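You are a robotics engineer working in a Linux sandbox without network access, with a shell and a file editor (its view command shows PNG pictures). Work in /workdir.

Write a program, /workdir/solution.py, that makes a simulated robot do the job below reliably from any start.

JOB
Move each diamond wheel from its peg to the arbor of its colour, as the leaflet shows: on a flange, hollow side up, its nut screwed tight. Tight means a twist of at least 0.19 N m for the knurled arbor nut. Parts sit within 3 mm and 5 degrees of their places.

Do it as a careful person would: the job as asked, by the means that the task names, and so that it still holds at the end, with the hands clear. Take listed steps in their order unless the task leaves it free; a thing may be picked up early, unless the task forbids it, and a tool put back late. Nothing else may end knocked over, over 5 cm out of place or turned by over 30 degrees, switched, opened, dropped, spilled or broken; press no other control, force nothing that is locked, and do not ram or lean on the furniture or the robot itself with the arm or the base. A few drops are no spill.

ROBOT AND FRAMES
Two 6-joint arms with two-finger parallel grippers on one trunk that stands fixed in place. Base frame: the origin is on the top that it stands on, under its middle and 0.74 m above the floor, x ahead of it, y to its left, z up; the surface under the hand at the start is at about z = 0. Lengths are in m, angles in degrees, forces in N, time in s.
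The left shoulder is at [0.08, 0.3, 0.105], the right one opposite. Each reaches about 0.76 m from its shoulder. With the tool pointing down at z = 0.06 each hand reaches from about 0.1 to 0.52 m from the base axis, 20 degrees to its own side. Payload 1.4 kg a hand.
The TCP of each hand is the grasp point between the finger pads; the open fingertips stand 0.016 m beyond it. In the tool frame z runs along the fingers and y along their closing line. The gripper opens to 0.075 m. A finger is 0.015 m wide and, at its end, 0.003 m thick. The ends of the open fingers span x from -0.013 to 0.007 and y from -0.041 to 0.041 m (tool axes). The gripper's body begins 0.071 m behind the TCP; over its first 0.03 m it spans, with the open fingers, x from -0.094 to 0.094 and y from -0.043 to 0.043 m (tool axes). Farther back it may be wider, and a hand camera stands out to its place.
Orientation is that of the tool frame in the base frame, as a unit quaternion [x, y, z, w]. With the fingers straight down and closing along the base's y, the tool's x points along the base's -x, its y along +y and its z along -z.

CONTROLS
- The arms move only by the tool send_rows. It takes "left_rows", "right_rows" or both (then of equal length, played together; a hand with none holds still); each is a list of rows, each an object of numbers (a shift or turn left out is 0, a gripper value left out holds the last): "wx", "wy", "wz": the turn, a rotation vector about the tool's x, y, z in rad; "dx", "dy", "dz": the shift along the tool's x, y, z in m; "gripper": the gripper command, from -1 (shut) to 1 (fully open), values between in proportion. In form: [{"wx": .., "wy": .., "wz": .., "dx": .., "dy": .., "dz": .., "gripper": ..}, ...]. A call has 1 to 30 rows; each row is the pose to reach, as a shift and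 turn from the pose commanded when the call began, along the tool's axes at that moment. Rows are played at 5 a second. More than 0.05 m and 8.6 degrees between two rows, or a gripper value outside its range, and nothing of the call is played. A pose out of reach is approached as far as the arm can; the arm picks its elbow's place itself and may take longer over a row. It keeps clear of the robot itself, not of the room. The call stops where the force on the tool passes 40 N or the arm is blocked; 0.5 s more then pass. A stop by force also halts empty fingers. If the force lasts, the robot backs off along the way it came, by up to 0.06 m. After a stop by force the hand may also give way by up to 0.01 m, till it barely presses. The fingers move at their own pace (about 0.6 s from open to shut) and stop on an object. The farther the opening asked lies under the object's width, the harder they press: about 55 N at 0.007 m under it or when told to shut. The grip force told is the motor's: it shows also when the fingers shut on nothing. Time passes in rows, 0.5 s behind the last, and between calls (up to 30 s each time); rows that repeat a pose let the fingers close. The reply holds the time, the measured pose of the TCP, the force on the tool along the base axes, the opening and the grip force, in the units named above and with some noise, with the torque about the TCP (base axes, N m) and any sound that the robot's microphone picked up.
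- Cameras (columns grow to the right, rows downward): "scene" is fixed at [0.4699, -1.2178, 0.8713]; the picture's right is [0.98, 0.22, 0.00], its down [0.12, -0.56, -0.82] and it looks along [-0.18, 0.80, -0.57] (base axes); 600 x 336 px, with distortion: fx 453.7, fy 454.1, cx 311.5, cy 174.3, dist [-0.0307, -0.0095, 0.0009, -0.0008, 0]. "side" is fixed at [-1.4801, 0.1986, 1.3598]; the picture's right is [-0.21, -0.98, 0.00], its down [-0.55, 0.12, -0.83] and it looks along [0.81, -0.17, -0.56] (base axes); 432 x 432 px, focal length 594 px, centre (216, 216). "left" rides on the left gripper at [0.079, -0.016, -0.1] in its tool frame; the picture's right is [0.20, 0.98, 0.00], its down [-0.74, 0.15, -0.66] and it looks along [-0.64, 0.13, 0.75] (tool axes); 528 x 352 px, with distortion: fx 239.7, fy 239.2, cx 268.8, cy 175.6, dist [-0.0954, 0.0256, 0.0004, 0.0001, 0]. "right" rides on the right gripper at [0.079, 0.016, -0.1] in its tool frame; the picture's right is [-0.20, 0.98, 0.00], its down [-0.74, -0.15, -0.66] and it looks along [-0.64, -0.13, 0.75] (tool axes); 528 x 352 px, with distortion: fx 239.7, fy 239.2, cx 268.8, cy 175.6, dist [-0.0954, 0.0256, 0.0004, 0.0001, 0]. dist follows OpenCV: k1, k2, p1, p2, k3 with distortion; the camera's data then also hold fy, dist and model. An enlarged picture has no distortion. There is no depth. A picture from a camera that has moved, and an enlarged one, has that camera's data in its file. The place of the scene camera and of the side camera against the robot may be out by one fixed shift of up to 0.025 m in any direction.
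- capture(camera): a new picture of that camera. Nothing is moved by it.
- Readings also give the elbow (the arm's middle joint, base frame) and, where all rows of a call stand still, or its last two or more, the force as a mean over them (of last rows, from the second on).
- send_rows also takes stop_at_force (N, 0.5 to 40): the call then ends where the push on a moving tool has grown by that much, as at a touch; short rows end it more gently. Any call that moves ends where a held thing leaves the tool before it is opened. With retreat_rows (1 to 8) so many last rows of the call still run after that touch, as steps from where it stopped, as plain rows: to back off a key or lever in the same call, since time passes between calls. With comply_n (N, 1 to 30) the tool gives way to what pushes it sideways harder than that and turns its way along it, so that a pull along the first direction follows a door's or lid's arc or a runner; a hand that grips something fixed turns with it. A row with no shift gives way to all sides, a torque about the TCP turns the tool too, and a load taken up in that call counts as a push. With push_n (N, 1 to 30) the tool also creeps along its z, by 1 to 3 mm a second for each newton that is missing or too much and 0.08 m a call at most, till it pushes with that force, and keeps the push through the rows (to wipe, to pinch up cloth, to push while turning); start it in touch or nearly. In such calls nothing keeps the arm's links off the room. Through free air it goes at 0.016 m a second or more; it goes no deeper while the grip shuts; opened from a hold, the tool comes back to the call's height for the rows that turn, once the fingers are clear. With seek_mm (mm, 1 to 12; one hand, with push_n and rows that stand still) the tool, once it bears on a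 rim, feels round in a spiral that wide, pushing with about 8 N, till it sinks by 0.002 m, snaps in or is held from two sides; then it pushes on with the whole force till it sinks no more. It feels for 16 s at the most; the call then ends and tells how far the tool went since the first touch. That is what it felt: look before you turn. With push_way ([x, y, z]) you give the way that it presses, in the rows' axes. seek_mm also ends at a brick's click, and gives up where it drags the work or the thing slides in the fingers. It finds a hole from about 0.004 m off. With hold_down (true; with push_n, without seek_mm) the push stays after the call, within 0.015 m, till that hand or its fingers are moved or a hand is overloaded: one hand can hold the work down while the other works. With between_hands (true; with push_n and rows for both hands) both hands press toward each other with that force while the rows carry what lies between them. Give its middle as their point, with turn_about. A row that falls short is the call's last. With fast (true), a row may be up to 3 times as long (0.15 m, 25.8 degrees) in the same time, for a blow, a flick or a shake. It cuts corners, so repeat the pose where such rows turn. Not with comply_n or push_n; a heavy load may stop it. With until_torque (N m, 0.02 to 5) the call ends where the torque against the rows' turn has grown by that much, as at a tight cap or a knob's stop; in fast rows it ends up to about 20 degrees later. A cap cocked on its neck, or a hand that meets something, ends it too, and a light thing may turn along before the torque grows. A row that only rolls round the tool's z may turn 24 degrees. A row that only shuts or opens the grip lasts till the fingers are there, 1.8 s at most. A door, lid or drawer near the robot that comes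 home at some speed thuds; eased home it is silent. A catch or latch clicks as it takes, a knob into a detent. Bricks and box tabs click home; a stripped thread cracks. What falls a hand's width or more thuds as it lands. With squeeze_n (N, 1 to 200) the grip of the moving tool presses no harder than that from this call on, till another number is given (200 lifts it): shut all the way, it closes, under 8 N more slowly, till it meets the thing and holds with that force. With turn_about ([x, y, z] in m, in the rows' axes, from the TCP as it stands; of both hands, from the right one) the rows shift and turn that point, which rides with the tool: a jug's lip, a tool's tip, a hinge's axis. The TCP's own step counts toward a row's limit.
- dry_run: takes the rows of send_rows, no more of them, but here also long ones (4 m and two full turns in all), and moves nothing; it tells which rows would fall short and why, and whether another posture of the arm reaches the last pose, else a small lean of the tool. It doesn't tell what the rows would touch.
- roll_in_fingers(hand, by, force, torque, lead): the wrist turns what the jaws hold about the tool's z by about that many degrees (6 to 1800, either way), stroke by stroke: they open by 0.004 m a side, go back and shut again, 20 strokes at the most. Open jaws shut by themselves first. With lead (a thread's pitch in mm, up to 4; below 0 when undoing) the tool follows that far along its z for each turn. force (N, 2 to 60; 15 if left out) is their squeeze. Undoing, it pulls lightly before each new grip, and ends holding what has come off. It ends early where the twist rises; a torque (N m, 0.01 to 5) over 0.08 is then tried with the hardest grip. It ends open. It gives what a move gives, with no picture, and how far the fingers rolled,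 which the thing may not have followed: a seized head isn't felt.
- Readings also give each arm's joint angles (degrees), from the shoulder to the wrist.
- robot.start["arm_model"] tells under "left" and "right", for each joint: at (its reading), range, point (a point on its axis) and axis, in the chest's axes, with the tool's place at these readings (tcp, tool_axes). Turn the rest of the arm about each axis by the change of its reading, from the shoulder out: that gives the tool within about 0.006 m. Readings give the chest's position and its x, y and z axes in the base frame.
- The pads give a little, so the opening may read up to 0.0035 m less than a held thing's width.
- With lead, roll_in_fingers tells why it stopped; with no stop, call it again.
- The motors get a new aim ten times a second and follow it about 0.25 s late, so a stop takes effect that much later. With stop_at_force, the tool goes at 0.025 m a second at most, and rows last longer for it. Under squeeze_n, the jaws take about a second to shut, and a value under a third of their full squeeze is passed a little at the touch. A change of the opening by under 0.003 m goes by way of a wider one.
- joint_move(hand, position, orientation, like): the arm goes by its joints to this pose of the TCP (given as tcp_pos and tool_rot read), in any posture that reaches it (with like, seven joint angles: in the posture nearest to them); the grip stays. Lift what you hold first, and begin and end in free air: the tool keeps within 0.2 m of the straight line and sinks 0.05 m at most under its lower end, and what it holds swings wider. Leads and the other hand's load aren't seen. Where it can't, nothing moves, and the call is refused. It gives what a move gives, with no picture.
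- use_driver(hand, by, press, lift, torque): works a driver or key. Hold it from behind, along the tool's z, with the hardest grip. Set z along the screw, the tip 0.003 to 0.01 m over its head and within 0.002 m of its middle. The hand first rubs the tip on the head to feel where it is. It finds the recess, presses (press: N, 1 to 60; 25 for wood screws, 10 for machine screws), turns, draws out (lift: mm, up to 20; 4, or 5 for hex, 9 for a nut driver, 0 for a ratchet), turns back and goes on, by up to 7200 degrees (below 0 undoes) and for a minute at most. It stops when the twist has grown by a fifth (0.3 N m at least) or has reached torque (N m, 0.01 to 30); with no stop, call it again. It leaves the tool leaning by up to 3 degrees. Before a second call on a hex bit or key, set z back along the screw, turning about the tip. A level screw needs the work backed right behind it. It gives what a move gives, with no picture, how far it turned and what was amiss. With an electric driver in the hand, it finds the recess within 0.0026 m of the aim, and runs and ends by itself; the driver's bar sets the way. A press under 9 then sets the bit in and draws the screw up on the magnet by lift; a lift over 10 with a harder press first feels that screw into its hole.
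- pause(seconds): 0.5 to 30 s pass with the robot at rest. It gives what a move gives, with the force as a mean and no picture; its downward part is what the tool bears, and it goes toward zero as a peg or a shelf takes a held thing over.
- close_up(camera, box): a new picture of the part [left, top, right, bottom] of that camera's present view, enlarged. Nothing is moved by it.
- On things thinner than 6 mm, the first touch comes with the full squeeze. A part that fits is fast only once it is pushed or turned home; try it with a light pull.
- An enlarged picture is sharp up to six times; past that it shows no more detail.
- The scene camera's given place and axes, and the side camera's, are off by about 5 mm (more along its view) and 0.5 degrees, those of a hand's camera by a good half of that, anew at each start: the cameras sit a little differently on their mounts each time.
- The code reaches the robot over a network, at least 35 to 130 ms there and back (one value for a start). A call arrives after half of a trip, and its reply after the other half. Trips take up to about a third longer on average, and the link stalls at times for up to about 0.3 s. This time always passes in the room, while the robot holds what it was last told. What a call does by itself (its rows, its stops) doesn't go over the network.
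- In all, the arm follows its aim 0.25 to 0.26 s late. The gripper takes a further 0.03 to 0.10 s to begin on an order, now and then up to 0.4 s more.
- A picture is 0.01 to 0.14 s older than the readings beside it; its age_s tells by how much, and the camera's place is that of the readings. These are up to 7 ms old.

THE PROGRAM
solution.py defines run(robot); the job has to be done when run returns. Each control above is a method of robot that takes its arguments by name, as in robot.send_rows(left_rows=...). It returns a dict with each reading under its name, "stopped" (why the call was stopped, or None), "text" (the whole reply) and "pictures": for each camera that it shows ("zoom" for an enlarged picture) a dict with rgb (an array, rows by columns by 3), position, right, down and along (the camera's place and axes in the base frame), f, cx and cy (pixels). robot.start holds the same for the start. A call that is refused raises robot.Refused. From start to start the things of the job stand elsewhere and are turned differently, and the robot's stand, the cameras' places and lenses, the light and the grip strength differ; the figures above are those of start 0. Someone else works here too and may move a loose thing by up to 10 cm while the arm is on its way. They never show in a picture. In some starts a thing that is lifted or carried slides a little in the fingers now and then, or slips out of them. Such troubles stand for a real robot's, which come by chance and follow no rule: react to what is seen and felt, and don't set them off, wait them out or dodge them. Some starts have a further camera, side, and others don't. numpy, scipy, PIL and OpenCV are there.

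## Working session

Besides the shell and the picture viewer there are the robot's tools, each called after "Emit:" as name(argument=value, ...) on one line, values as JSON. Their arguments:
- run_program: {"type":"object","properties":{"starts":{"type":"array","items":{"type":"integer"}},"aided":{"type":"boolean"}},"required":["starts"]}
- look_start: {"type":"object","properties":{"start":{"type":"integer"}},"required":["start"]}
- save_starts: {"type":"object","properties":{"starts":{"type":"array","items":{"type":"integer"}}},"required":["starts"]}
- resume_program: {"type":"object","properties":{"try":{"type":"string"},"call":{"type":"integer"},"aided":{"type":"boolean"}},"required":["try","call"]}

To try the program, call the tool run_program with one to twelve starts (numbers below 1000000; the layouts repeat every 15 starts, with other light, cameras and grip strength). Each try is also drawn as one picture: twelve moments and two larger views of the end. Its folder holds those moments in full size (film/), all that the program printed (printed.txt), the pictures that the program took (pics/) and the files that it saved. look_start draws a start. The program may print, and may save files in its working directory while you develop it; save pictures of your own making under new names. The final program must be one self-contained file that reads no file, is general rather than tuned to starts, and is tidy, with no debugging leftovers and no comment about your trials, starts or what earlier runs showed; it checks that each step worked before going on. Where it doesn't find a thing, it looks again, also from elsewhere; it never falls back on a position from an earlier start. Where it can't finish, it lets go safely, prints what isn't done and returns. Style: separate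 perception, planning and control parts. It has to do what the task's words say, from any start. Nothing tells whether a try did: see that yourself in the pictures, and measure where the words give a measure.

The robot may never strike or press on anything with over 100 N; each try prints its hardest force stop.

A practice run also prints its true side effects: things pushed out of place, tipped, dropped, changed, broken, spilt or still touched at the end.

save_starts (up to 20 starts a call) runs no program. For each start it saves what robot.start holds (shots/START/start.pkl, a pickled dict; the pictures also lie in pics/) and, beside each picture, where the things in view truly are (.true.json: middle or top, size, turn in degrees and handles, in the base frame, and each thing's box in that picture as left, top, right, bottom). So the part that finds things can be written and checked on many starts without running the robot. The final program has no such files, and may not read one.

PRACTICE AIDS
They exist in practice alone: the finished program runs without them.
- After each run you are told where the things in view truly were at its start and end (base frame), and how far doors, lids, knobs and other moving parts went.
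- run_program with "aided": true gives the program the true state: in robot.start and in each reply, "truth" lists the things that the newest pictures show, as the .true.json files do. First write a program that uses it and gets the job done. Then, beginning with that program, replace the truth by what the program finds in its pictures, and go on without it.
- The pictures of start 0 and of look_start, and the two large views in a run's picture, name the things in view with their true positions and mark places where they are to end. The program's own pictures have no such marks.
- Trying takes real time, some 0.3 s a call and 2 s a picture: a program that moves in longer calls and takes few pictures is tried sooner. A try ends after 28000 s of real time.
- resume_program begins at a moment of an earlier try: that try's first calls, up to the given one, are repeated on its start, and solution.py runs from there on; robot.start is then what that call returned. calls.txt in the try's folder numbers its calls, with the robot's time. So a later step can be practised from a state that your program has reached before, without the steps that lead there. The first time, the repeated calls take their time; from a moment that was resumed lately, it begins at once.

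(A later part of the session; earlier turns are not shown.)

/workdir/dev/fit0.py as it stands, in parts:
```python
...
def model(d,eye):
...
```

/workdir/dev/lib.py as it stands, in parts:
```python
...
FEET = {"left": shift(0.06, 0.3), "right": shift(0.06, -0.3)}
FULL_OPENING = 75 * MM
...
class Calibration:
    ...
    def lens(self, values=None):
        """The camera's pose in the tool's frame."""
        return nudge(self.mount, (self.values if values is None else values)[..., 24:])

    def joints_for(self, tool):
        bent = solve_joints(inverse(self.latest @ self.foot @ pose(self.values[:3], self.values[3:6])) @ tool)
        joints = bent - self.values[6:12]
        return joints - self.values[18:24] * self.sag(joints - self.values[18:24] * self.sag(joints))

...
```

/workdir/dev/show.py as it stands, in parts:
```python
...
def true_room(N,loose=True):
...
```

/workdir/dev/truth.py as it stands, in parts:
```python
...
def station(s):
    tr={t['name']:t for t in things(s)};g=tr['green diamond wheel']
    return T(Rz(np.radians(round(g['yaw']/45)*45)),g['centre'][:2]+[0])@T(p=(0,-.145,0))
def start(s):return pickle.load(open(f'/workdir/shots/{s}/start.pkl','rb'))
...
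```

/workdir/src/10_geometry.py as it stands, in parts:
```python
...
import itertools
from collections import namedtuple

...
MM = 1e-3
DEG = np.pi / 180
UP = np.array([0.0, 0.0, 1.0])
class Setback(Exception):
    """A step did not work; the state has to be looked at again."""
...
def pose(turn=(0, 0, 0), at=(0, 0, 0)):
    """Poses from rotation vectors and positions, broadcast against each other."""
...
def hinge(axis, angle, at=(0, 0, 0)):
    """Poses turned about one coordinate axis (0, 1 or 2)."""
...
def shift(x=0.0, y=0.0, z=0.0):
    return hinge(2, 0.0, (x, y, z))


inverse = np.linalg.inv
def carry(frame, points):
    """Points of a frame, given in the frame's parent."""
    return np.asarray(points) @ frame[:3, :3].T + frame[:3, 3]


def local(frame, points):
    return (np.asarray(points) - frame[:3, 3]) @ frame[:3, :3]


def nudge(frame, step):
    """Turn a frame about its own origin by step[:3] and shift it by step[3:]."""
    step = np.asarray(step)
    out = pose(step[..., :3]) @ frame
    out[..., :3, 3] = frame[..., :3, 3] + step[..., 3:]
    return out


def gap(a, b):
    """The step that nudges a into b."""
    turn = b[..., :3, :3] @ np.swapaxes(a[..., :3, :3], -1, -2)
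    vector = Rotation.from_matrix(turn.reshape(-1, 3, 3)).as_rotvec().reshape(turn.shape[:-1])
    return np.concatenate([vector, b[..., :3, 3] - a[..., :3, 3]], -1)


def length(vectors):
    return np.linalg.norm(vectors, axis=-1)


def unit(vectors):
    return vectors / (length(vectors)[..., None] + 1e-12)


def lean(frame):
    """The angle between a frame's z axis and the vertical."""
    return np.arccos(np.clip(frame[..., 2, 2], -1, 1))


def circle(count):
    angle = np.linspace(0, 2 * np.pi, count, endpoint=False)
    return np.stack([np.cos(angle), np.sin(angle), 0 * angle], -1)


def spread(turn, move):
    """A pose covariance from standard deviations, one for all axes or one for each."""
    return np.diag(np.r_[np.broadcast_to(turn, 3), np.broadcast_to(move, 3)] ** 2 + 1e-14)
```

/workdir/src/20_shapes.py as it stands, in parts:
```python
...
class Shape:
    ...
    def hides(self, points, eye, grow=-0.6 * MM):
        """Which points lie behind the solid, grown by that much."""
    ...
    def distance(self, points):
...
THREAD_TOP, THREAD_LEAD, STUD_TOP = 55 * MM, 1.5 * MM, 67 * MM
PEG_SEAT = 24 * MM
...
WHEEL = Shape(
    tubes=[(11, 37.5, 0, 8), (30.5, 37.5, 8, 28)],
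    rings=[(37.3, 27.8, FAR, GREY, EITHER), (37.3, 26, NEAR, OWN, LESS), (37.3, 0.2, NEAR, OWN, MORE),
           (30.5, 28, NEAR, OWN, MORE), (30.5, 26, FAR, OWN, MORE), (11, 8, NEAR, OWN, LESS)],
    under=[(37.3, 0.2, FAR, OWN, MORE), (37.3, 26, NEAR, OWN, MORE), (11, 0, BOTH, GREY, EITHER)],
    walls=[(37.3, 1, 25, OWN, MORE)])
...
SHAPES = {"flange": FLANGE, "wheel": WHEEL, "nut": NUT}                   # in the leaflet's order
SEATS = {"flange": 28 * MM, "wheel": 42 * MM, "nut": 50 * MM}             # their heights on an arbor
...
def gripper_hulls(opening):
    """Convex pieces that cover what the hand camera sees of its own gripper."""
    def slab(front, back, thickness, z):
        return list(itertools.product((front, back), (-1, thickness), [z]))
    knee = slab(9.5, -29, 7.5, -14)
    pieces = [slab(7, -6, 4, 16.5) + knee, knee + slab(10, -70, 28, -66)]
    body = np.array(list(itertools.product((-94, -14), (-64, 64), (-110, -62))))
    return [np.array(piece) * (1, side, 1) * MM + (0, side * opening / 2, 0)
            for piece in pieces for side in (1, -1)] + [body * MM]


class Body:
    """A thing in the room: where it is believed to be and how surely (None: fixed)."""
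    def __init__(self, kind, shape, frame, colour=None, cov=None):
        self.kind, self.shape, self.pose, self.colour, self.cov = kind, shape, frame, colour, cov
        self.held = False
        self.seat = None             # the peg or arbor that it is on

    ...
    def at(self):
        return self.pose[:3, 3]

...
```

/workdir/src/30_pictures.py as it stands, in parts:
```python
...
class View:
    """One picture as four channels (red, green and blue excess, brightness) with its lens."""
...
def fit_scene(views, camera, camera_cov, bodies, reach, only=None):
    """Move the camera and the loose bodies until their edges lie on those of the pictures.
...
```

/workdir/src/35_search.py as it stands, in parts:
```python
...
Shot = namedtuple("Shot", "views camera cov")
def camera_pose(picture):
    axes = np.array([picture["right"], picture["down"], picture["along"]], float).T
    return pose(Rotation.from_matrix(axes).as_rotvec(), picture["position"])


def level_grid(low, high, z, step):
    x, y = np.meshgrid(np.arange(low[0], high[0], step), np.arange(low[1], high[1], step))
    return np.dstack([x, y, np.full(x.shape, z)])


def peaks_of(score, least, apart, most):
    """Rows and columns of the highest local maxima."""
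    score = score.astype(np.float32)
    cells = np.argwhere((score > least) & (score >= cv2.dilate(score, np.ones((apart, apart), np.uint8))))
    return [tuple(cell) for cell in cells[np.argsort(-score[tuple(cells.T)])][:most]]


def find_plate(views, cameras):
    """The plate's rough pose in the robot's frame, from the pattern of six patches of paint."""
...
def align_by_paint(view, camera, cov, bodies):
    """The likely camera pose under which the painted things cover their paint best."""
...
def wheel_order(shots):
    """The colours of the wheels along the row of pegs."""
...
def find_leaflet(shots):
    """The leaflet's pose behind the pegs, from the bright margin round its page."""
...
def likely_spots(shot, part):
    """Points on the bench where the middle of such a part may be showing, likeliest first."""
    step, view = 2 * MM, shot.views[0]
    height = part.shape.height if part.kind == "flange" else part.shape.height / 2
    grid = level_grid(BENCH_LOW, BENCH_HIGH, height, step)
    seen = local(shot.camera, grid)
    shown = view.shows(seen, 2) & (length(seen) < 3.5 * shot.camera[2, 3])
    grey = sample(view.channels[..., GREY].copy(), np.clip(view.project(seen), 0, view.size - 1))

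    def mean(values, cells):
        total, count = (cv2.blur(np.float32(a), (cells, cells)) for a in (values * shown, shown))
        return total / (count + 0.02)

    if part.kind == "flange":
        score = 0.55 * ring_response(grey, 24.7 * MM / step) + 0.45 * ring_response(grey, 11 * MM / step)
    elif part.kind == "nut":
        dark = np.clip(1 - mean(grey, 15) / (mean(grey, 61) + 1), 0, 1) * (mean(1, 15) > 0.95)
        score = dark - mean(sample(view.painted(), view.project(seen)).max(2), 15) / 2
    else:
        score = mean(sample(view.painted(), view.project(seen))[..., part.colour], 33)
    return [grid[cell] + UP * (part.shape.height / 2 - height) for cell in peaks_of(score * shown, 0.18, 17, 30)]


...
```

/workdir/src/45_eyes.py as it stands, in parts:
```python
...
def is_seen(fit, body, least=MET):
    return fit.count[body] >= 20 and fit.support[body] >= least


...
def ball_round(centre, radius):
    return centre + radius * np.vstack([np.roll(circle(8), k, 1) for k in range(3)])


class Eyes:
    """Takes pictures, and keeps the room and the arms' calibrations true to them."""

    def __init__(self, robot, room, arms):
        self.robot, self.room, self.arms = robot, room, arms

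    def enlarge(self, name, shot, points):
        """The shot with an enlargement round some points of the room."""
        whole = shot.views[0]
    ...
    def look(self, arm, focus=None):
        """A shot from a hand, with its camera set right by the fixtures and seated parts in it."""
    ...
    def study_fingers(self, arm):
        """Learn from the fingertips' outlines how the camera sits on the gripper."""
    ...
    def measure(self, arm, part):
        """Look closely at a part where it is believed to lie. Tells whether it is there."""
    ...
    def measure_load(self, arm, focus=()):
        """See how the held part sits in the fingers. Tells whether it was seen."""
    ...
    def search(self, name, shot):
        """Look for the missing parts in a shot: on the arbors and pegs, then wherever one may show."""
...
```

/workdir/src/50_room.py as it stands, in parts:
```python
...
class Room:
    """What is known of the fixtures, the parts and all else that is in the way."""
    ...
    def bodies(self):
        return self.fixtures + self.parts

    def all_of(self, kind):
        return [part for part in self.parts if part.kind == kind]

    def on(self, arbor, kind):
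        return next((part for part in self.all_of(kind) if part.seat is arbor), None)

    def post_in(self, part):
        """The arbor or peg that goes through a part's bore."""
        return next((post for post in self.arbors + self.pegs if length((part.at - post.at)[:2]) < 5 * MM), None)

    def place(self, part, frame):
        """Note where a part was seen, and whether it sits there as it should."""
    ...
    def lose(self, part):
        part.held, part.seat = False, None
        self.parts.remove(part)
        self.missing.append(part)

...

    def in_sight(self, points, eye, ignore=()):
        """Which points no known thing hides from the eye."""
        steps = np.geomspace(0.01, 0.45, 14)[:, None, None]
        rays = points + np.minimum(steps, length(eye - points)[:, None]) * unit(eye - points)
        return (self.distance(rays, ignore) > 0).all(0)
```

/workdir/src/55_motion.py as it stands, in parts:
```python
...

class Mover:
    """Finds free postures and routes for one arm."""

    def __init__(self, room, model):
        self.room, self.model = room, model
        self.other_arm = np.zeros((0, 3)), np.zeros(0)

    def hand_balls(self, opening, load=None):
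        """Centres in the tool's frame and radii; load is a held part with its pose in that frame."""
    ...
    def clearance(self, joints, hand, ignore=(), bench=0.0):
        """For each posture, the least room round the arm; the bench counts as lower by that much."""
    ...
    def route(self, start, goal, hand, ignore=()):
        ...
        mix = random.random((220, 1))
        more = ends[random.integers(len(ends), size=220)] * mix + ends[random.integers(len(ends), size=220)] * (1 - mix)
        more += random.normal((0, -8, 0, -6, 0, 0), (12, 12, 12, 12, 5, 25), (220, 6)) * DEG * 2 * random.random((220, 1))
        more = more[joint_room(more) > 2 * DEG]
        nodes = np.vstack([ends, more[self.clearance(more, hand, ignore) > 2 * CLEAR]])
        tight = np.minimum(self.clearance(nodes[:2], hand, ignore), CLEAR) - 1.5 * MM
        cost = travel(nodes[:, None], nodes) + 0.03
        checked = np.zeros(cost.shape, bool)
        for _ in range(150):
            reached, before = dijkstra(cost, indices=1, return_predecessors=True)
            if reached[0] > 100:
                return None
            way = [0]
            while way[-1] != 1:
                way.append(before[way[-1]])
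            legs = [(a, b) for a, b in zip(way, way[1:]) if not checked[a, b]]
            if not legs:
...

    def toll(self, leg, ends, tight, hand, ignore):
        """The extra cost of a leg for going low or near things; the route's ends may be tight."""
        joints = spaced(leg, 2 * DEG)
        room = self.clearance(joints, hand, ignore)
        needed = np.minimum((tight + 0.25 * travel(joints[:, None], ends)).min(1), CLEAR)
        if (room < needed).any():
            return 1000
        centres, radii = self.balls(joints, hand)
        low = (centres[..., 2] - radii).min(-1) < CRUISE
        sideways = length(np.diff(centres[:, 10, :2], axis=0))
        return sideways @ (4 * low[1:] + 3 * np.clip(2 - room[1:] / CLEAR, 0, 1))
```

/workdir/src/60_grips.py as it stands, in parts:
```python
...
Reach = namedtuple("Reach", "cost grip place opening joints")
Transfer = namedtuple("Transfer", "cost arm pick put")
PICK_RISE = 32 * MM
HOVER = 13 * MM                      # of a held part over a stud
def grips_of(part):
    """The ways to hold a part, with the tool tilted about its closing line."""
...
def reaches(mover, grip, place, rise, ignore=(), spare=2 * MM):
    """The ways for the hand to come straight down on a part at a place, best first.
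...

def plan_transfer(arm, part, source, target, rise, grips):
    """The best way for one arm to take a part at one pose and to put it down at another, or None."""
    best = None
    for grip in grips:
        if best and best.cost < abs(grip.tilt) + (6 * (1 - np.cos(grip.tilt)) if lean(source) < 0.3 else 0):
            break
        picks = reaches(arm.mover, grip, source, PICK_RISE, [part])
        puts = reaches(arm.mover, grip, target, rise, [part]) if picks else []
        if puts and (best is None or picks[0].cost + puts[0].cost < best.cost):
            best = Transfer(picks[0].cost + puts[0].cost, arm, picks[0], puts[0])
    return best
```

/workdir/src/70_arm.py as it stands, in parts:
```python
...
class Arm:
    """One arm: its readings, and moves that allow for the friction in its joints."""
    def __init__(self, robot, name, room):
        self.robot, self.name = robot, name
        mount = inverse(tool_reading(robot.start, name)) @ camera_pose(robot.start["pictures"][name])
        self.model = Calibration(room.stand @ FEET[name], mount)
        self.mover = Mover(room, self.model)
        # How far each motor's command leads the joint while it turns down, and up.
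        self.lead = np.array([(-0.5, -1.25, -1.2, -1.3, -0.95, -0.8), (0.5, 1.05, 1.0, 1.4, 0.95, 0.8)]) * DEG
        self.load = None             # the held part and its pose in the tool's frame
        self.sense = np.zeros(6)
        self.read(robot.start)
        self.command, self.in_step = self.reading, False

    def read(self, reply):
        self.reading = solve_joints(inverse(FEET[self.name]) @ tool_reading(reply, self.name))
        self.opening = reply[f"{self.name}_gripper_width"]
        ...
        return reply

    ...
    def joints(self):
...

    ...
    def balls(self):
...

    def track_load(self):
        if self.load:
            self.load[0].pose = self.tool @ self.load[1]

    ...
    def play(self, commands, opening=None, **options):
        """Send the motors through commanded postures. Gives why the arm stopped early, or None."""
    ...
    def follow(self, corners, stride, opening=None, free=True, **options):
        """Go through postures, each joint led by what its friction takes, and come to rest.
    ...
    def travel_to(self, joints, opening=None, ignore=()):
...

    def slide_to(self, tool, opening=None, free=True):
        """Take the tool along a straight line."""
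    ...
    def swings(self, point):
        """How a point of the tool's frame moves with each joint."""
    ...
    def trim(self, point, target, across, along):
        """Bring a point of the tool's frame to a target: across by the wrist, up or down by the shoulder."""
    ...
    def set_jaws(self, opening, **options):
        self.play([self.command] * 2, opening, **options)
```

View /workdir/v/a.png

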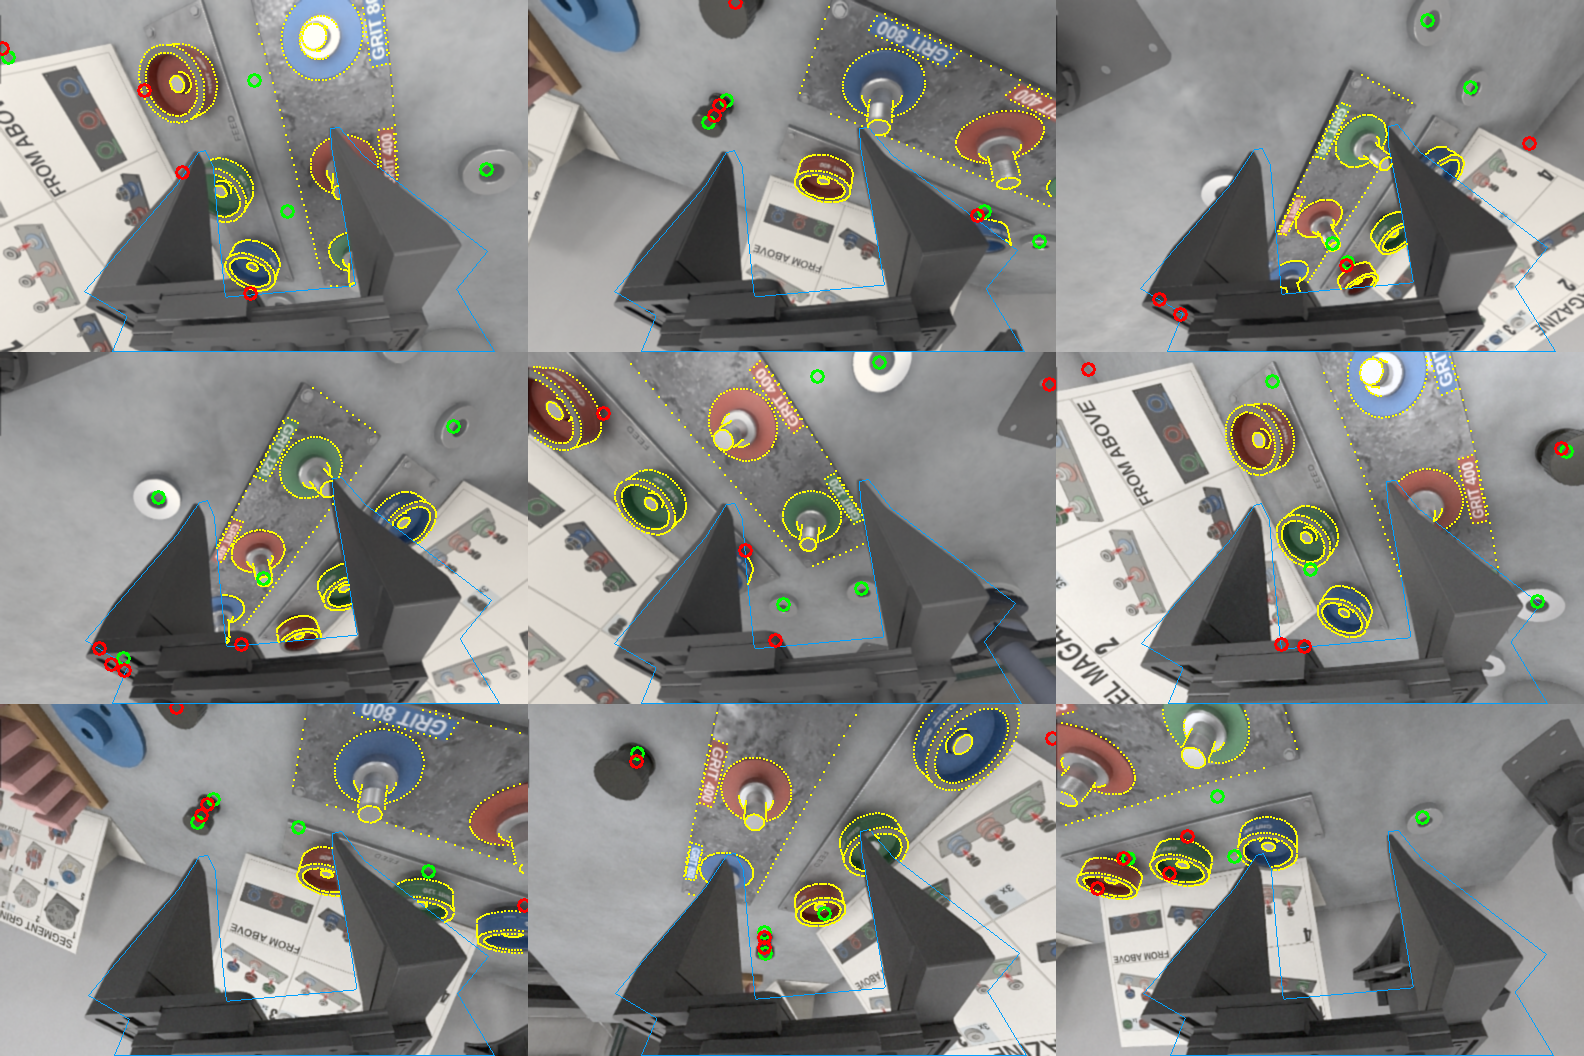

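```bash
cd /workdir; python - <<'EOF'
p='src/20_shapes.py';s=open(p).read()
s=s.replace("(-94, -14), (-64, 64), (-110, -62)","(-94, -14), (-95, 95), (-110, -52)")
open(p,'w').write(s)
p='src/35_search.py';s=open(p).read()
s=s.replace("3.5 * shot.camera[2, 3]","2.6 * shot.camera[2, 3]")
s=s.replace(" * (mean(1, 15) > 0.95)\n","\n")
s=s.replace("    return [grid[cell] + UP * (part.shape.height / 2 - height) for cell in peaks_of(score * shown, 0.18, 17, 30)]","""    whole = cv2.blur(np.float32(shown), (31, 31)) > 0.93
    return [grid[cell] + UP * (part.shape.height / 2 - height) for cell in peaks_of(score * whole, 0.2, 17, 30)]""")
open(p,'w').write(s)
p='src/50_room.py';s=open(p).read()
a=s.index('    def in_sight')
s=s[:a]+'''    def in_sight(self, points, eye):
        """Which points no known thing hides from the eye."""
        steps = np.linspace(0.02, 0.6, 20)[:, None, None]
        rays = points + np.minimum(steps, length(eye - points)[:, None]) * unit(eye - points)
        seen = (self.distance(rays, self.bodies()) > 0).all(0)
        for body in self.bodies():
            seen &= ~body.shape.hides(local(body.pose, points), local(body.pose, eye), 3 * MM)
        return seen
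'''
open(p,'w').write(s)

p='src/55_motion.py';s=open(p).read()
a=s.index("        for _ in range(150):");b=s.index('    def toll')
s=s[:a]+'''        for patience in range(200, 0, -1):
            way = cheapest_way(cost)
            legs = [(a, b) for a, b in zip(way, way[1:]) if not checked[a, b]]
            if not legs or (patience < 170 and cheapest_way(np.where(checked, cost, np.inf))):
                break
            for a, b in legs:
                checked[a, b] = checked[b, a] = True
                cost[a, b] = cost[b, a] = cost[a, b] + self.toll(nodes[[a, b]], nodes[:2], tight, hand, ignore)
        way = cheapest_way(np.where(checked, cost, np.inf))
        return nodes[way] if way else None

'''+s[b:]
s=s.replace("            return 1000\n","            return np.inf\n")
s=s.replace('''class Mover:''','''def cheapest_way(cost):
    """The nodes from the first to the second of a graph; none if they are not joined."""
    reached, before = dijkstra(cost, indices=1, return_predecessors=True)
    way = [0] if np.isfinite(reached[0]) else []
    while way and way[-1] != 1:
        way.append(before[way[-1]])
    return way


class Mover:''')
s+='''
    def rest_posture(self):
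        """A high, folded posture that faces away from the arbors."""
        postures = np.array([(swing, -30, 75, 80, 0, 0) for swing in range(-60, 61, 15)]) * DEG
        room = np.minimum(self.clearance(postures, self.hand_balls(FULL_OPENING)), 0.06)
        return postures[np.argmax(20 * room + length(self.model.tool(postures)[:, :2, 3]) - 0.1 * abs(postures[:, 0]))]

    def viewpoint(self, points, weights, random):
        """A free posture from which the hand's camera sees much of some points, from a new angle."""
        postures = random.uniform((-100, -25, 50, 35, -40, -105), (100, 50, 120, 84, 40, 105), (1500, 6)) * DEG
        tools = self.model.tool(postures)
        postures = postures[(abs(tools[:, 2, 3] - 0.21) < 0.08) & (tools[:, 2, 2] < -0.6)]
        postures = postures[self.clearance(postures, self.hand_balls(FULL_OPENING)) > 0.045]
        cameras = self.model.tool(postures) @ self.model.lens()
        shown = np.array([well_shown(camera, points) for camera in cameras])
        earlier = np.array([reading for reading, *_ in self.model.sightings if reading is not None]).reshape(-1, 6)
        novelty = 0.3 + length(postures[:, None, 3:] - earlier[-4:, 3:]).min(1, initial=1)
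        best = np.argsort(-novelty * (shown @ weights))[:8]
        gains = [novelty[i] * weights[shown[i]] @ self.room.in_sight(points[shown[i]], cameras[i, :3, 3]) for i in best]
        return postures[best[np.argmax(gains)]]
'''
open(p,'w').write(s)

p='src/45_eyes.py';s=open(p).read()
s=s.replace('''class Eyes:''','''def well_shown(camera, points):
    """Which points a hand's camera sees steeply enough, and clear of its gripper."""
    seen = local(camera, points)
    x, y, z = seen.T
    return (abs(x) < 0.9 * z) & (y > -0.6 * z) & (y < -0.1 * z) & (length(seen) < 2.2 * camera[2, 3])


class Eyes:''')
open(p,'w').write(s)

p='src/60_grips.py';s=open(p).read()
a=s.index('def plan_transfer')
s=s[:a]+'''def best_picks(mover, part, place, most_tilt=np.pi):
    """The best way to take a part with each grip that is not much worse than the best."""
    picks = []
    for grip in grips_of(part):
        least = 0.5 * abs(grip.tilt) + 3 * (1 - np.cos(abs(grip.tilt) - lean(place)))
        if abs(grip.tilt) <= most_tilt and least < min([3] + [pick.cost + 0.3 for pick in picks]):
            picks += reaches(mover, grip, place, PICK_RISE, [part])[:1]
    return sorted(picks, key=lambda pick: pick.cost)


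def arbor_goal(part, arbor):
    """Where a part is let go on an arbor, and from how far above it comes."""
    height = THREAD_TOP if part.kind == "nut" else SEATS[part.kind]
    return Goal(shift(z=height) @ arbor.pose, STUD_TOP + HOVER - height, arbor)


def plan_direct(arm, part, place, goal):
    """The best way for an arm to bring a part from a place to an arbor, or None."""
    options = [Transfer(pick.cost + put.cost, arm, pick, goal)
               for pick in best_picks(arm.mover, part, place, MOUNTING_TILT)[:5]
               for put in reaches(arm.mover, pick.grip, goal.pose, goal.rise, [part])[:1]]
    return min(options, key=lambda option: option.cost, default=None)


def free_spots(room, part, arms):
    """Free places on the bench that are handy for all those arms, the handiest first."""
    spots = level_grid((-0.42, -0.24), (0.34, 0.26), 0, 0.02).reshape(-1, 3)
    free = np.min([room.distance(spots + UP * z, [part]) for z in (5 * MM, 35 * MM)], 0) - part.shape.radius
    cost = sum((length(spots - arm.model.foot[:3, 3]) - 0.3) ** 2 for arm in arms)
    cost += 0.03 * length(spots - part.at) - 0.3 * np.minimum(free, 0.06)
    chosen = []
    for i in np.argsort(cost):
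        if free[i] > 0.025 and len(chosen) < 12 and all(length(spots[i] - spot) > 0.06 for spot in chosen):
            chosen.append(spots[i])
    return chosen


def plan_transfer(room, arms, part, arbor):
    """The next move of a part on its way to an arbor: straight there, or to a handier place.

    The first arm is the one that works at the arbors.
    """
    goal = arbor_goal(part, arbor)
    direct = plan_direct(arms[0], part, part.pose, goal)
    if direct:
        return direct
    picks = [(pick.cost + 1.5 * rank, arm, pick) for rank, arm in enumerate(arms)
             for pick in best_picks(arm.mover, part, part.pose)[:4]]
    lying = [hinge(2, heading * DEG) @ hinge(0, np.pi / 2, (0, 0.022, part.shape.radius)) for heading in range(0, 360, 45)]
    for turns in ([shift()], lying) if part.kind == "nut" and lean(part.pose) > 2 else ([shift()],):
        for cost, arm, pick in sorted(picks, key=lambda option: option[0]):
            for spot, turn in itertools.product(free_spots(room, part, {arm, arms[0]}), turns):
                stop = Goal(shift(*spot) @ turn, PICK_RISE, None)
                if reaches(arm.mover, pick.grip, stop.pose, stop.rise, [part]):
                    if turns is lying or plan_direct(arms[0], part, stop.pose, goal):
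                        return Transfer(cost, arm, pick, stop)
    return plan_direct(arms[1], part, part.pose, goal)


def plan_stroke(mover, nut, arbor):
    """A grip on a seated nut, and its turns from the start of the longest stroke to its end."""
    best = []
    for grip in grips_of(nut)[:7]:
        ways = sorted(reaches(mover, grip, shift(z=SEATS["nut"]) @ arbor.pose, 8 * MM, [nut]), key=lambda way: way.joints[5])
        breaks = [i for i in range(1, len(ways)) if ways[i].joints[5] - ways[i - 1].joints[5] > 12 * DEG]
        for first, last in zip([0] + breaks, breaks + [len(ways)]):
            best = max(best, ways[first:last], key=len)
        if len(best) >= 20:
            break
    spare = max(0, len(best) - 27) // 2
    return best[spare:len(best) - spare]
'''
s=s.replace('''Transfer = namedtuple("Transfer", "cost arm pick put")''','''Goal = namedtuple("Goal", "pose rise arbor")
Transfer = namedtuple("Transfer", "cost arm pick goal")
MOUNTING_TILT = 31 * DEG''')
open(p,'w').write(s)
EOF
cat > src/80_job.py <<'EOF'

# ----------------------------------------------------------------- control: the skills

def upright_at(arm, point, wanted=UP):
    """The tool's pose that puts the held part's foot at a point, with its axis as wanted."""
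    part = arm.tool @ arm.load[1]
    part = nudge(part, np.r_[np.cross(part[:3, 2], wanted), point - part[:3, 3]])
    return part @ inverse(arm.load[1])


class Skills:
    """What one hand does with a part: take it, put it down, set it on an arbor, screw it tight."""

    def __init__(self, room, eyes, arm):
        self.room, self.eyes, self.arm = room, eyes, arm

    def rise(self, height):
        self.arm.slide_to(shift(z=height) @ self.arm.tool, free=False)

    def take(self, part, pick):
        """Take a part as planned. Tells whether it still lay as the plan has it."""
        arm = self.arm
        arm.travel_to(pick.joints, pick.opening)
        if not self.eyes.measure(arm, part):
            return False
        turn, moved = np.cross(pick.place[:3, 2], part.pose[:3, 2]), part.at - pick.place[:3, 3]
        tool = nudge(pick.place, np.r_[turn, moved]) @ inverse(pick.grip.hold)
        if length(moved) > 6 * MM or length(turn) > 6 * DEG:
            return False
        pads = np.array((0, 0, 0.01))
        arm.trim(pads, carry(tool, pads) + UP * PICK_RISE, 2.5 * MM, 12 * MM)
        arm.slide_to(shift(z=2.5 * MM) @ tool)
        arm.trim(pads, carry(tool, pads), 1.2 * MM, 1.3 * MM)
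        if length(carry(arm.tool, pads) - carry(tool, pads)) > 5 * MM:
            raise Setback(f"the fingers did not get round the {part}")
        arm.set_jaws(0, squeeze_n=200)
        if abs(arm.opening - pick.grip.width) > 4 * MM:
            arm.set_jaws(pick.opening)
            raise Setback(f"the fingers did not close on the {part}")
        hold = inverse(arm.tool) @ part.pose
        hold = nudge(hold, np.r_[np.cross(hold[:3, 2], hold[:3, 2] * (1, 0, 1)), 0, pick.grip.hold[1, 3] - hold[1, 3], 0])
        post = self.room.post_in(part)
        part.held, part.seat, arm.load, arm.grip = True, None, (part, hold), pick.grip
        self.rise(max(PICK_RISE, post.shape.height + HOVER - part.at[2] if post else 0))
        return True

    def see_load(self, goal):
        part = self.arm.load[0]
        if not self.arm.holds():
            raise Setback(f"the {part} slipped out of the fingers")
        focus = [ball_round(goal.arbor.at + UP * 0.02, 0.04)] if goal.arbor else []
        if not self.eyes.measure_load(self.arm, focus):
            raise Setback(f"the {part} does not show clearly in the fingers")

    def put(self, goal):
        """Carry the held part to a goal, let it go there and see that it stays."""
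        arm, part = self.arm, self.arm.load[0]
        for _ in range(3):
            hold = arm.load[1]
            ways = reaches(arm.mover, arm.grip._replace(hold=hold), goal.pose, goal.rise, spare=0)
            if not ways:
                raise Setback(f"the {part} cannot be put down as it is held")
            arm.travel_to(ways[0].joints)
            self.see_load(goal)
            if length(gap(hold, arm.load[1]) * (0.05, 0.05, 0.05, 1, 1, 1)) < 8 * MM:
                break
        if goal.arbor:
            self.thread_on(goal)
        self.lower(goal)
        arm.set_jaws(ways[0].opening)
        arm.load = None
        self.room.place(part, goal.pose)
        if part.kind != "nut" or not goal.arbor:
            self.rise(goal.rise)
        if not self.eyes.measure(arm, part) or part.seat is not goal.arbor:
            raise Setback(f"the {part} did not come to rest as it should")

    def thread_on(self, goal):
        """Bring the held part's bore over the stud and down until the stud is inside."""
        arm, top = self.arm, goal.arbor.at + UP * STUD_TOP
        for _ in range(3):
            arm.slide_to(upright_at(arm, top + UP * 6 * MM))
            self.see_load(goal)
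            mouth = arm.load[1][:3, 3]
            sinking = arm.swings(mouth)[1]
            arm.trim(mouth, top + sinking * 4 * MM / sinking[2], 0.6 * MM, 2 * MM)
            drop = (carry(arm.tool, mouth) - top)[2] + 7 * MM
            pressed = arm.joints - np.eye(6)[1] * drop / sinking[2]
            arm.follow([pressed], 3 * MM, free=False)
            for radius in (1.2 * MM, 2.5 * MM, 0):
                if carry(arm.tool, mouth)[2] < top[2] - 4.5 * MM:
                    return
                if radius:
                    rocking = circle(8)[:, :2] * radius / length(arm.swings(mouth)[3:5]) @ np.eye(6)[3:5]
                    arm.follow([pressed, *(pressed + rocking), pressed], radius * 0.6, free=False)
            self.rise(HOVER)
        raise Setback(f"the {arm.load[0]} did not go over the stud")

    def lower(self, goal):
        """Let the held part down until it is on its seat, or all but."""
        arm, foot = self.arm, goal.pose[:3, 3]
        for press in (0, 2 * MM, 4 * MM):
            arm.slide_to(upright_at(arm, foot - UP * press, goal.pose[:3, 2]), free=False)
            if (arm.tool @ arm.load[1])[2, 3] < foot[2] + 1.5 * MM:
                break

    def screw(self, nut):
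        """Run a nut down its thread stroke by stroke, until it is on the wheel and stands the twist."""
        arm, arbor = self.arm, nut.seat
        ways = plan_stroke(arm.mover, nut, arbor)
        if len(ways) < 6:
            raise Setback("the hand has no room to turn the nut")
        hold, middle = ways[0].grip.hold, len(ways) // 2
        opening = ways[0].grip.width + 18 * MM

        def postures(height):
            return arm.model.joints_for(np.array([shift(z=height - SEATS["nut"]) @ way.place @ inverse(hold) for way in ways]))

        def take_hold(index, height, squeeze):
            stroke = postures(height + MM)
            here = np.argmin(abs(stroke[:, 5] - arm.joints[5]))
            arm.follow(stroke[np.linspace(here, index, abs(here - index) + 1).round().astype(int)], 0.033)
            arm.trim(hold[:3, 3], arbor.at + UP * (height + MM), 1.8 * MM, 2.5 * MM)
            arm.set_jaws(0, squeeze_n=squeeze)
            if abs(arm.opening - ways[0].grip.width) > 4 * MM:
                arm.set_jaws(opening)
                raise Setback("the fingers did not close on the nut")

        if length(arm.tool[:3, 3] - carry(nut.pose, UP * 0.04)) > 0.012:
            above = reaches(arm.mover, ways[0].grip, nut.pose, PICK_RISE, [nut])
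            if not above:
                raise Setback("the hand has no room above the nut")
            arm.travel_to(above[0].joints, opening)
            arm.slide_to(above[0].place @ inverse(hold))
        arm.set_jaws(opening)
        height = np.clip(nut.at[2], SEATS["nut"], THREAD_TOP)
        advance = THREAD_LEAD * (len(ways) - 1) / 48
        for _ in range(int(10 * MM / advance)):
            take_hold(0, height, TURNING_SQUEEZE)
            height = max(height - advance, SEATS["nut"])
            arm.follow(postures(height - 1.5 * MM), 0.033, free=False)
            resisted = -arm.twist > 0.2
            arm.set_jaws(opening)
            if resisted:
                take_hold(middle - 1, height, 200)
                twist = self.test_twist(arbor)
                arm.set_jaws(opening)
                if twist > PROOF_TWIST:
                    break
        else:
            twist = 0
        self.rise(PICK_RISE)
        if not self.eyes.measure(arm, nut) or nut.seat is not arbor or nut.at[2] > SEATS["nut"] + 2.5 * MM:
            raise Setback("the nut did not come down on the wheel")
        if twist <= PROOF_TWIST:
            raise Setback("the nut did not get tight")
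        nut.tight = True

    def test_twist(self, arbor):
        """Turn the held nut a little farther. Gives the twist that it stood."""
        arm = self.arm
        tool, offset = arm.tool, arm.command - arm.joints
        for turn in np.arange(4, 21, 2) * DEG:
            turned = arbor.pose @ hinge(2, -turn) @ inverse(arbor.pose) @ tool
            arm.play([arm.model.joints_for(turned) + offset] * 3)
            if -arm.twist > PROOF_TWIST:
                break
        return -arm.twist


TURNING_SQUEEZE = 25                 # N: the pads slip on the knurl before the thread takes harm
PROOF_TWIST = 0.55                   # N m as read: the 0.19 asked for, the wrist's friction and a margin


# -------------------------------------------------------------------- control: the job

def first_look(robot, pictures):
    """The room as some pictures show it, or None where the station does not show in them."""
    views = {name: View(picture) for name, picture in pictures.items()}
    cameras = {name: camera_pose(picture) for name, picture in pictures.items()}
    plate = find_plate(views.values(), cameras.values())
    if plate is None:
        return None
    room = Room(inverse(plate))
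    shots = {name: Shot([views[name]], room.stand @ cameras[name], spread((3 if name in FEET else 1) * DEG, 19 * MM))
             for name in views}
    for peg, colour in zip(room.pegs, wheel_order(shots.values())):
        room.missing.append(Body("wheel", WHEEL, None, colour))
        room.place(room.missing[0], shift(z=PEG_SEAT) @ peg.pose)
    room.missing = [Body(kind, SHAPES[kind], None) for kind in ("nut", "flange") for _ in room.arbors]
    aligned = {}
    for name, shot in shots.items():
        camera = align_by_paint(views[name], shot.camera, shot.cov, room.bodies())
        fit = fit_scene(shot.views, camera, shot.cov, room.bodies(), 5 * MM)
        if sum(is_seen(fit, body) for body in room.bodies() if body.colour is not None) >= 2:
            aligned[name] = Shot(shot.views, fit.camera, fit.camera_cov)
    leaflet = find_leaflet([shot for name, shot in aligned.items() if name != "side"])
    if leaflet is None:
        return None
    room.leaflets = [leaflet]
    room.aligned = aligned
    return room


class Job:
    """The whole job: look round, then flanges, wheels and nuts, each step tried again if it fails."""

    def __init__(self, robot, room):
        self.robot, self.room = robot, room
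        self.arms = sorted((Arm(robot, name, room) for name in FEET), key=lambda arm: length(arm.model.foot[:2, 3]))
        self.eyes = Eyes(robot, room, self.arms)
        self.random = np.random.default_rng(0)
        self.working, self.awake = None, []
        self.setbacks = Counter()

    def use(self, arm):
        """Make an arm the working one: the other goes to rest, and this one gets to know itself."""
        other = next(each for each in self.arms if each is not arm)
        if self.working is not arm:
            other.mover.other_arm = arm.balls()
            other.travel_to(other.mover.rest_posture())
            arm.mover.other_arm = other.balls()
            other.mover.other_arm = arm.mover.balls(arm.mover.rest_posture(), arm.mover.hand_balls(FULL_OPENING))
            self.working = arm
        if arm not in self.awake:
            self.wake(arm)
        return Skills(self.room, self.eyes, arm)

    def wake(self, arm):
        """Look at the station and at the fingers from several postures, to learn the arm's errors."""
        marks = np.array([post.at + UP * 0.075 for post in self.room.arbors + self.room.pegs])
        views = fingers = 0
        for turn in range(10):
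            arm.travel_to(arm.mover.viewpoint(marks, np.ones(len(marks)), self.random), (0.045, 0.025, 0.06)[turn % 3])
            known = len(arm.model.sightings)
            shot = self.eyes.look(arm)
            if len(arm.model.sightings) > known:
                views += 1
                self.eyes.search(arm.name, shot)
            fingers += fingers < 3 and self.eyes.study_fingers(arm)
            if views >= 4 and (fingers >= 3 or turn >= 6):
                self.awake.append(arm)
                return
        raise Setback(f"the {arm.name} hand's camera does not see the station")

    def survey(self, enough):
        """Look over the bench, from one place after another, until enough has been found."""
        room, arm = self.room, self.working
        cells = level_grid((-0.48, -0.3), (0.44, 0.38), 0.02, 0.03).reshape(-1, 3)
        cells = cells[room.distance(cells) > 5 * MM]
        weights = sum(np.exp(-(length(cells - (0, 0.05, 0)) / 0.45) ** 2) if part.pose is None
                      else 0.1 + 10 * np.exp(-(length((cells - part.at)[:, :2]) / 0.11) ** 2) for part in room.missing)
        for turn in range(16):
            if enough():
                return
            if turn in (8, 12):
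                arm = self.use(next(each for each in self.arms if each is not arm)).arm
            arm.travel_to(arm.mover.viewpoint(cells, weights, self.random))
            shot = self.eyes.look(arm)
            self.eyes.search(arm.name, shot)
            weights = weights * np.where(well_shown(shot.camera, cells) & room.in_sight(cells, shot.camera[:3, 3]), 0.1, 1)

    def choices(self, kind):
        """Pairs of a loose part and an arbor that is ready for it, the most promising first."""
        room, below = self.room, list(SHAPES)[:list(SHAPES).index(kind)]
        arbors = [a for a in room.arbors if not room.on(a, kind) and all(room.on(a, lower) for lower in below)]
        pairs = [(part, arbor) for part in room.all_of(kind) for arbor in arbors
                 if part.seat not in room.arbors and part.colour in (None, arbor.colour)]
        foot = self.arms[0].model.foot[:3, 3]
        return sorted(pairs, key=lambda pair: (self.setbacks[pair[0]], length(pair[0].at - foot), -length(pair[1].at - foot)))

    def step(self, kind):
        """One piece of work towards having that kind of part on every arbor."""
        room = self.room
        for nut in room.all_of("nut") if kind == "nut" else ():
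            if nut.seat in room.arbors and not nut.tight and self.setbacks[nut] < 8:
                self.setbacks[nut] += 1
                return self.use(self.arms[0]).screw(nut)
        if any(part.kind == kind for part in room.missing) and (self.setbacks[kind] < 2 or not self.choices(kind)):
            self.survey(lambda: all(part.kind != kind for part in room.missing))
            self.setbacks[kind] += any(part.kind == kind for part in room.missing)
        for part, arbor in self.choices(kind):
            transfer = plan_transfer(room, self.arms, part, arbor)
            if transfer and transfer.arm not in self.awake:
                return self.use(transfer.arm)
            if transfer:
                skills = self.use(transfer.arm)
                self.setbacks[part] += 1
                if skills.take(part, transfer.pick):
                    skills.put(transfer.goal)
                self.setbacks[part] -= 1
                return None
        raise Setback(f"no {kind} can be brought to its arbor")

    def recover(self):
        """After a setback: put down what is still held, and get the hand clear."""
        arm = self.working
        if arm is None:
            return
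        skills = Skills(self.room, self.eyes, arm)
        if arm.load and not arm.holds():
            arm.track_load()
            self.room.lose(arm.load[0])
            arm.load = None
        if arm.tool[2, 3] < 0.11:
            skills.rise(PICK_RISE)
        for spot in free_spots(self.room, arm.load[0], [arm]) if arm.load else ():
            goal = Goal(shift(*spot), PICK_RISE, None)
            if reaches(arm.mover, arm.grip._replace(hold=arm.load[1]), goal.pose, goal.rise):
                return skills.put(goal)

    def undone(self, kind):
        return [arbor for arbor in self.room.arbors
                if not self.room.on(arbor, kind) or (kind == "nut" and not self.room.on(arbor, kind).tight)]

    def attempt(self, action, *arguments):
        for _ in range(3):
            try:
                return action(*arguments)
            except (Setback, self.robot.Refused) as trouble:
                print(f"Setback: {trouble}.")
                action, arguments = self.recover, ()

    def work(self):
        self.attempt(self.use, self.arms[0])
        self.attempt(self.survey, lambda: not self.room.missing)
        for kind in SHAPES:
            for _ in range(24):
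                if not self.undone(kind) or self.setbacks[kind] > 2:
                    break
                self.attempt(self.step, kind)
        self.attempt(lambda: self.working.travel_to(self.working.mover.rest_posture()))
        for kind in SHAPES:
            for arbor in self.undone(kind):
                print(f"Not done: the {kind} of the {arbor}.")


def run(robot):
    room = first_look(robot, robot.start["pictures"])
    Job(robot, room).work()
EOF
python - <<'EOF'
p='/workdir/src/10_geometry.py';s=open(p).read();s=s.replace("import namedtuple","import Counter, namedtuple");open(p,'w').write(s)
p='/workdir/src/20_shapes.py';s=open(p).read();s=s.replace("        self.held = False\n","        self.held = self.tight = False\n");open(p,'w').write(s)
p='/workdir/src/70_arm.py';s=open(p).read()
s=s.replace("        self.sense = np.zeros(6)\n","        self.grip = None             # the grip with which it was taken\n        self.sense = np.zeros(6)\n")
s=s.replace("    def track_load(self):",'''    def holds(self):
        return self.opening > self.grip.width / 2

    def track_load(self):''')
s=s.replace("        self.play([self.command] * 2, opening, **options)","        self.play([self.command] * (5 if options else 2), opening, **options)")
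open(p,'w').write(s)
EOF
./build.sh; cat > t2.py <<'EOF'
import sys;sys.path.insert(0,'dev')
from truth import *
from show import *
import time
for s in range(35):
    st=start(s);t=time.time();room=first_look(None,{k:p for k,p in st['pictures'].items() if k!='side' or s%2})
    if room is None:print(s,None);continue
    f=lambda g:(g[2:5]/[DEG,MM,MM]).round(0).astype(int)
    print(s,f(gap(station(s),inverse(room.stand))),'L',f(gap(true_room(s).leaflets[0],room.leaflets[0])),*[n[:2]+str(f(gap(station(s),camera_pose(st['pictures'][n])@inverse(x.camera)))) for n,x in room.aligned.items()],round(time.time()-t,1))
EOF
python t2.py | sed 's/  */ /g;s/\[ /[/g'
```

```text
0 [-2 -7 -19] L [1 -1 2] sc[0 4 11] ri[0 3 -7] 4.9
1 [-4 -11 9] L [-1 -1 3] sc[0 11 4] ri[1 4 3] si[0 22 0] 6.7
2 [1 -6 10] L [-1 0 1] sc[0 -7 0] ri[3 10 -3] le[-2 -12 2] 4.2
3 [1 -1 0] L [0 2 1] sc[0 20 11] ri[3 -9 -11] si[0 2 5] 3.3
4 [-4 -12 8] L [0 2 0] sc[0 5 9] ri[-1 9 4] 3.1
5 [-3 -13 -3] L [0 2 0] sc[0 18 -9] ri[4 -3 -8] si[0 28 -23] 3.5
6 [0 -8 -13] L [1 -1 1] sc[0 -17 3] ri[0 7 1] 2.9
7 [0 -13 -18] L [0 3 2] sc[0 -5 -29] ri[-1 7 -3] si[0 2 -1] 3.9
8 [3 10 -1] L [1 0 1] sc[0 -6 11] ri[0 10 -2] 3.4
9 [-3 13 3] L [0 0 2] sc[0 14 -9] le[0 -1 0] si[0 14 -16] 3.4
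10 [-2 -1 -30] L [0 -2 3] sc[0 12 2] ri[1 -12 -6] 3.1
11 [1 -20 -5] L [-1 -2 1] sc[0 13 0] ri[4 -5 -12] si[0 -4 0] 3.6
12 [-3 -8 -15] L [0 -2 2] sc[0 6 -8] le[-2 5 2] 2.8
13 [-2 -2 11] L [0 2 0] sc[0 10 4] ri[-4 11 -3] le[4 17 -3] si[0 9 8] 4.2
14 [1 9 -9] L [0 1 -1] sc[0 24 -13] ri[-1 7 -1] 2.8
15 [0 -20 9] L [0 3 2] sc[0 11 1] ri[0 3 -2] si[0 11 1] 3.5
16 [-2 -12 16] L [-1 7 7] sc[0 6 7] ri[1 2 1] 3.1
17 [0 -11 0] L [-1 0 1] sc[0 -17 9] ri[3 11 -5] le[-1 -15 3] si[0 -11 -5] 4.5
18 [1 -37 -9] L [-1 2 5] sc[0 6 -3] ri[3 -13 -11] 3.1
19 [1 -16 -10] L [1 2 4] sc[0 -8 -10] ri[-1 8 4] si[0 -16 10] 3.3
20 [-2 -11 15] L [-1 2 4] sc[0 8 12] ri[4 0 -6] 3.0
21 [-2 -1 5] L [1 3 1] sc[0 8 24] ri[0 8 3] si[0 8 10] 3.2
22 [-6 -2 -2] L [-1 -1 2] sc[-1 12 -6] ri[-1 9 -6] 3.4
23 [3 -15 -11] L [-1 0 1] sc[0 -11 3] ri[0 12 -4] si[0 9 -6] 3.6
24 [0 -5 0] L [0 0 -2] sc[0 10 31] le[0 -1 0] 3.1
25 [-3 -23 -3] L [0 -2 -1] sc[0 -14 -5] ri[0 -10 0] si[0 3 -7] 3.5
26 [1 -11 -9] L [-1 -2 1] sc[0 23 -2] ri[4 -6 -11] 3.2
27 [-2 0 14] L [1 2 2] sc[0 8 21] le[-1 3 4] si[0 2 10] 3.3
28 [-4 -12 8] L [0 2 4] sc[0 4 4] ri[-4 16 -1] 3.1
29 [0 -13 -3] L [0 5 3] sc[-1 14 -5] ri[-1 9 3] si[0 11 12] 3.5
30 [4 7 -29] L [0 -1 2] sc[0 11 -10] ri[0 8 -4] 2.7
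31 [-2 -22 11] L [-1 3 3] sc[0 -15 11] ri[1 1 0] si[0 -2 6] 3.4
32 [0 -3 -13] L [-1 0 1] sc[0 8 -17] ri[2 11 -4] le[-2 -15 1] 3.6
33 [-3 -38 12] L [0 2 5] sc[0 -6 5] ri[3 -6 -13] si[0 -20 0] 3.0
34 [0 -2 6] L [-1 2 4] sc[0 18 9] ri[-1 6 1] 2.7
```

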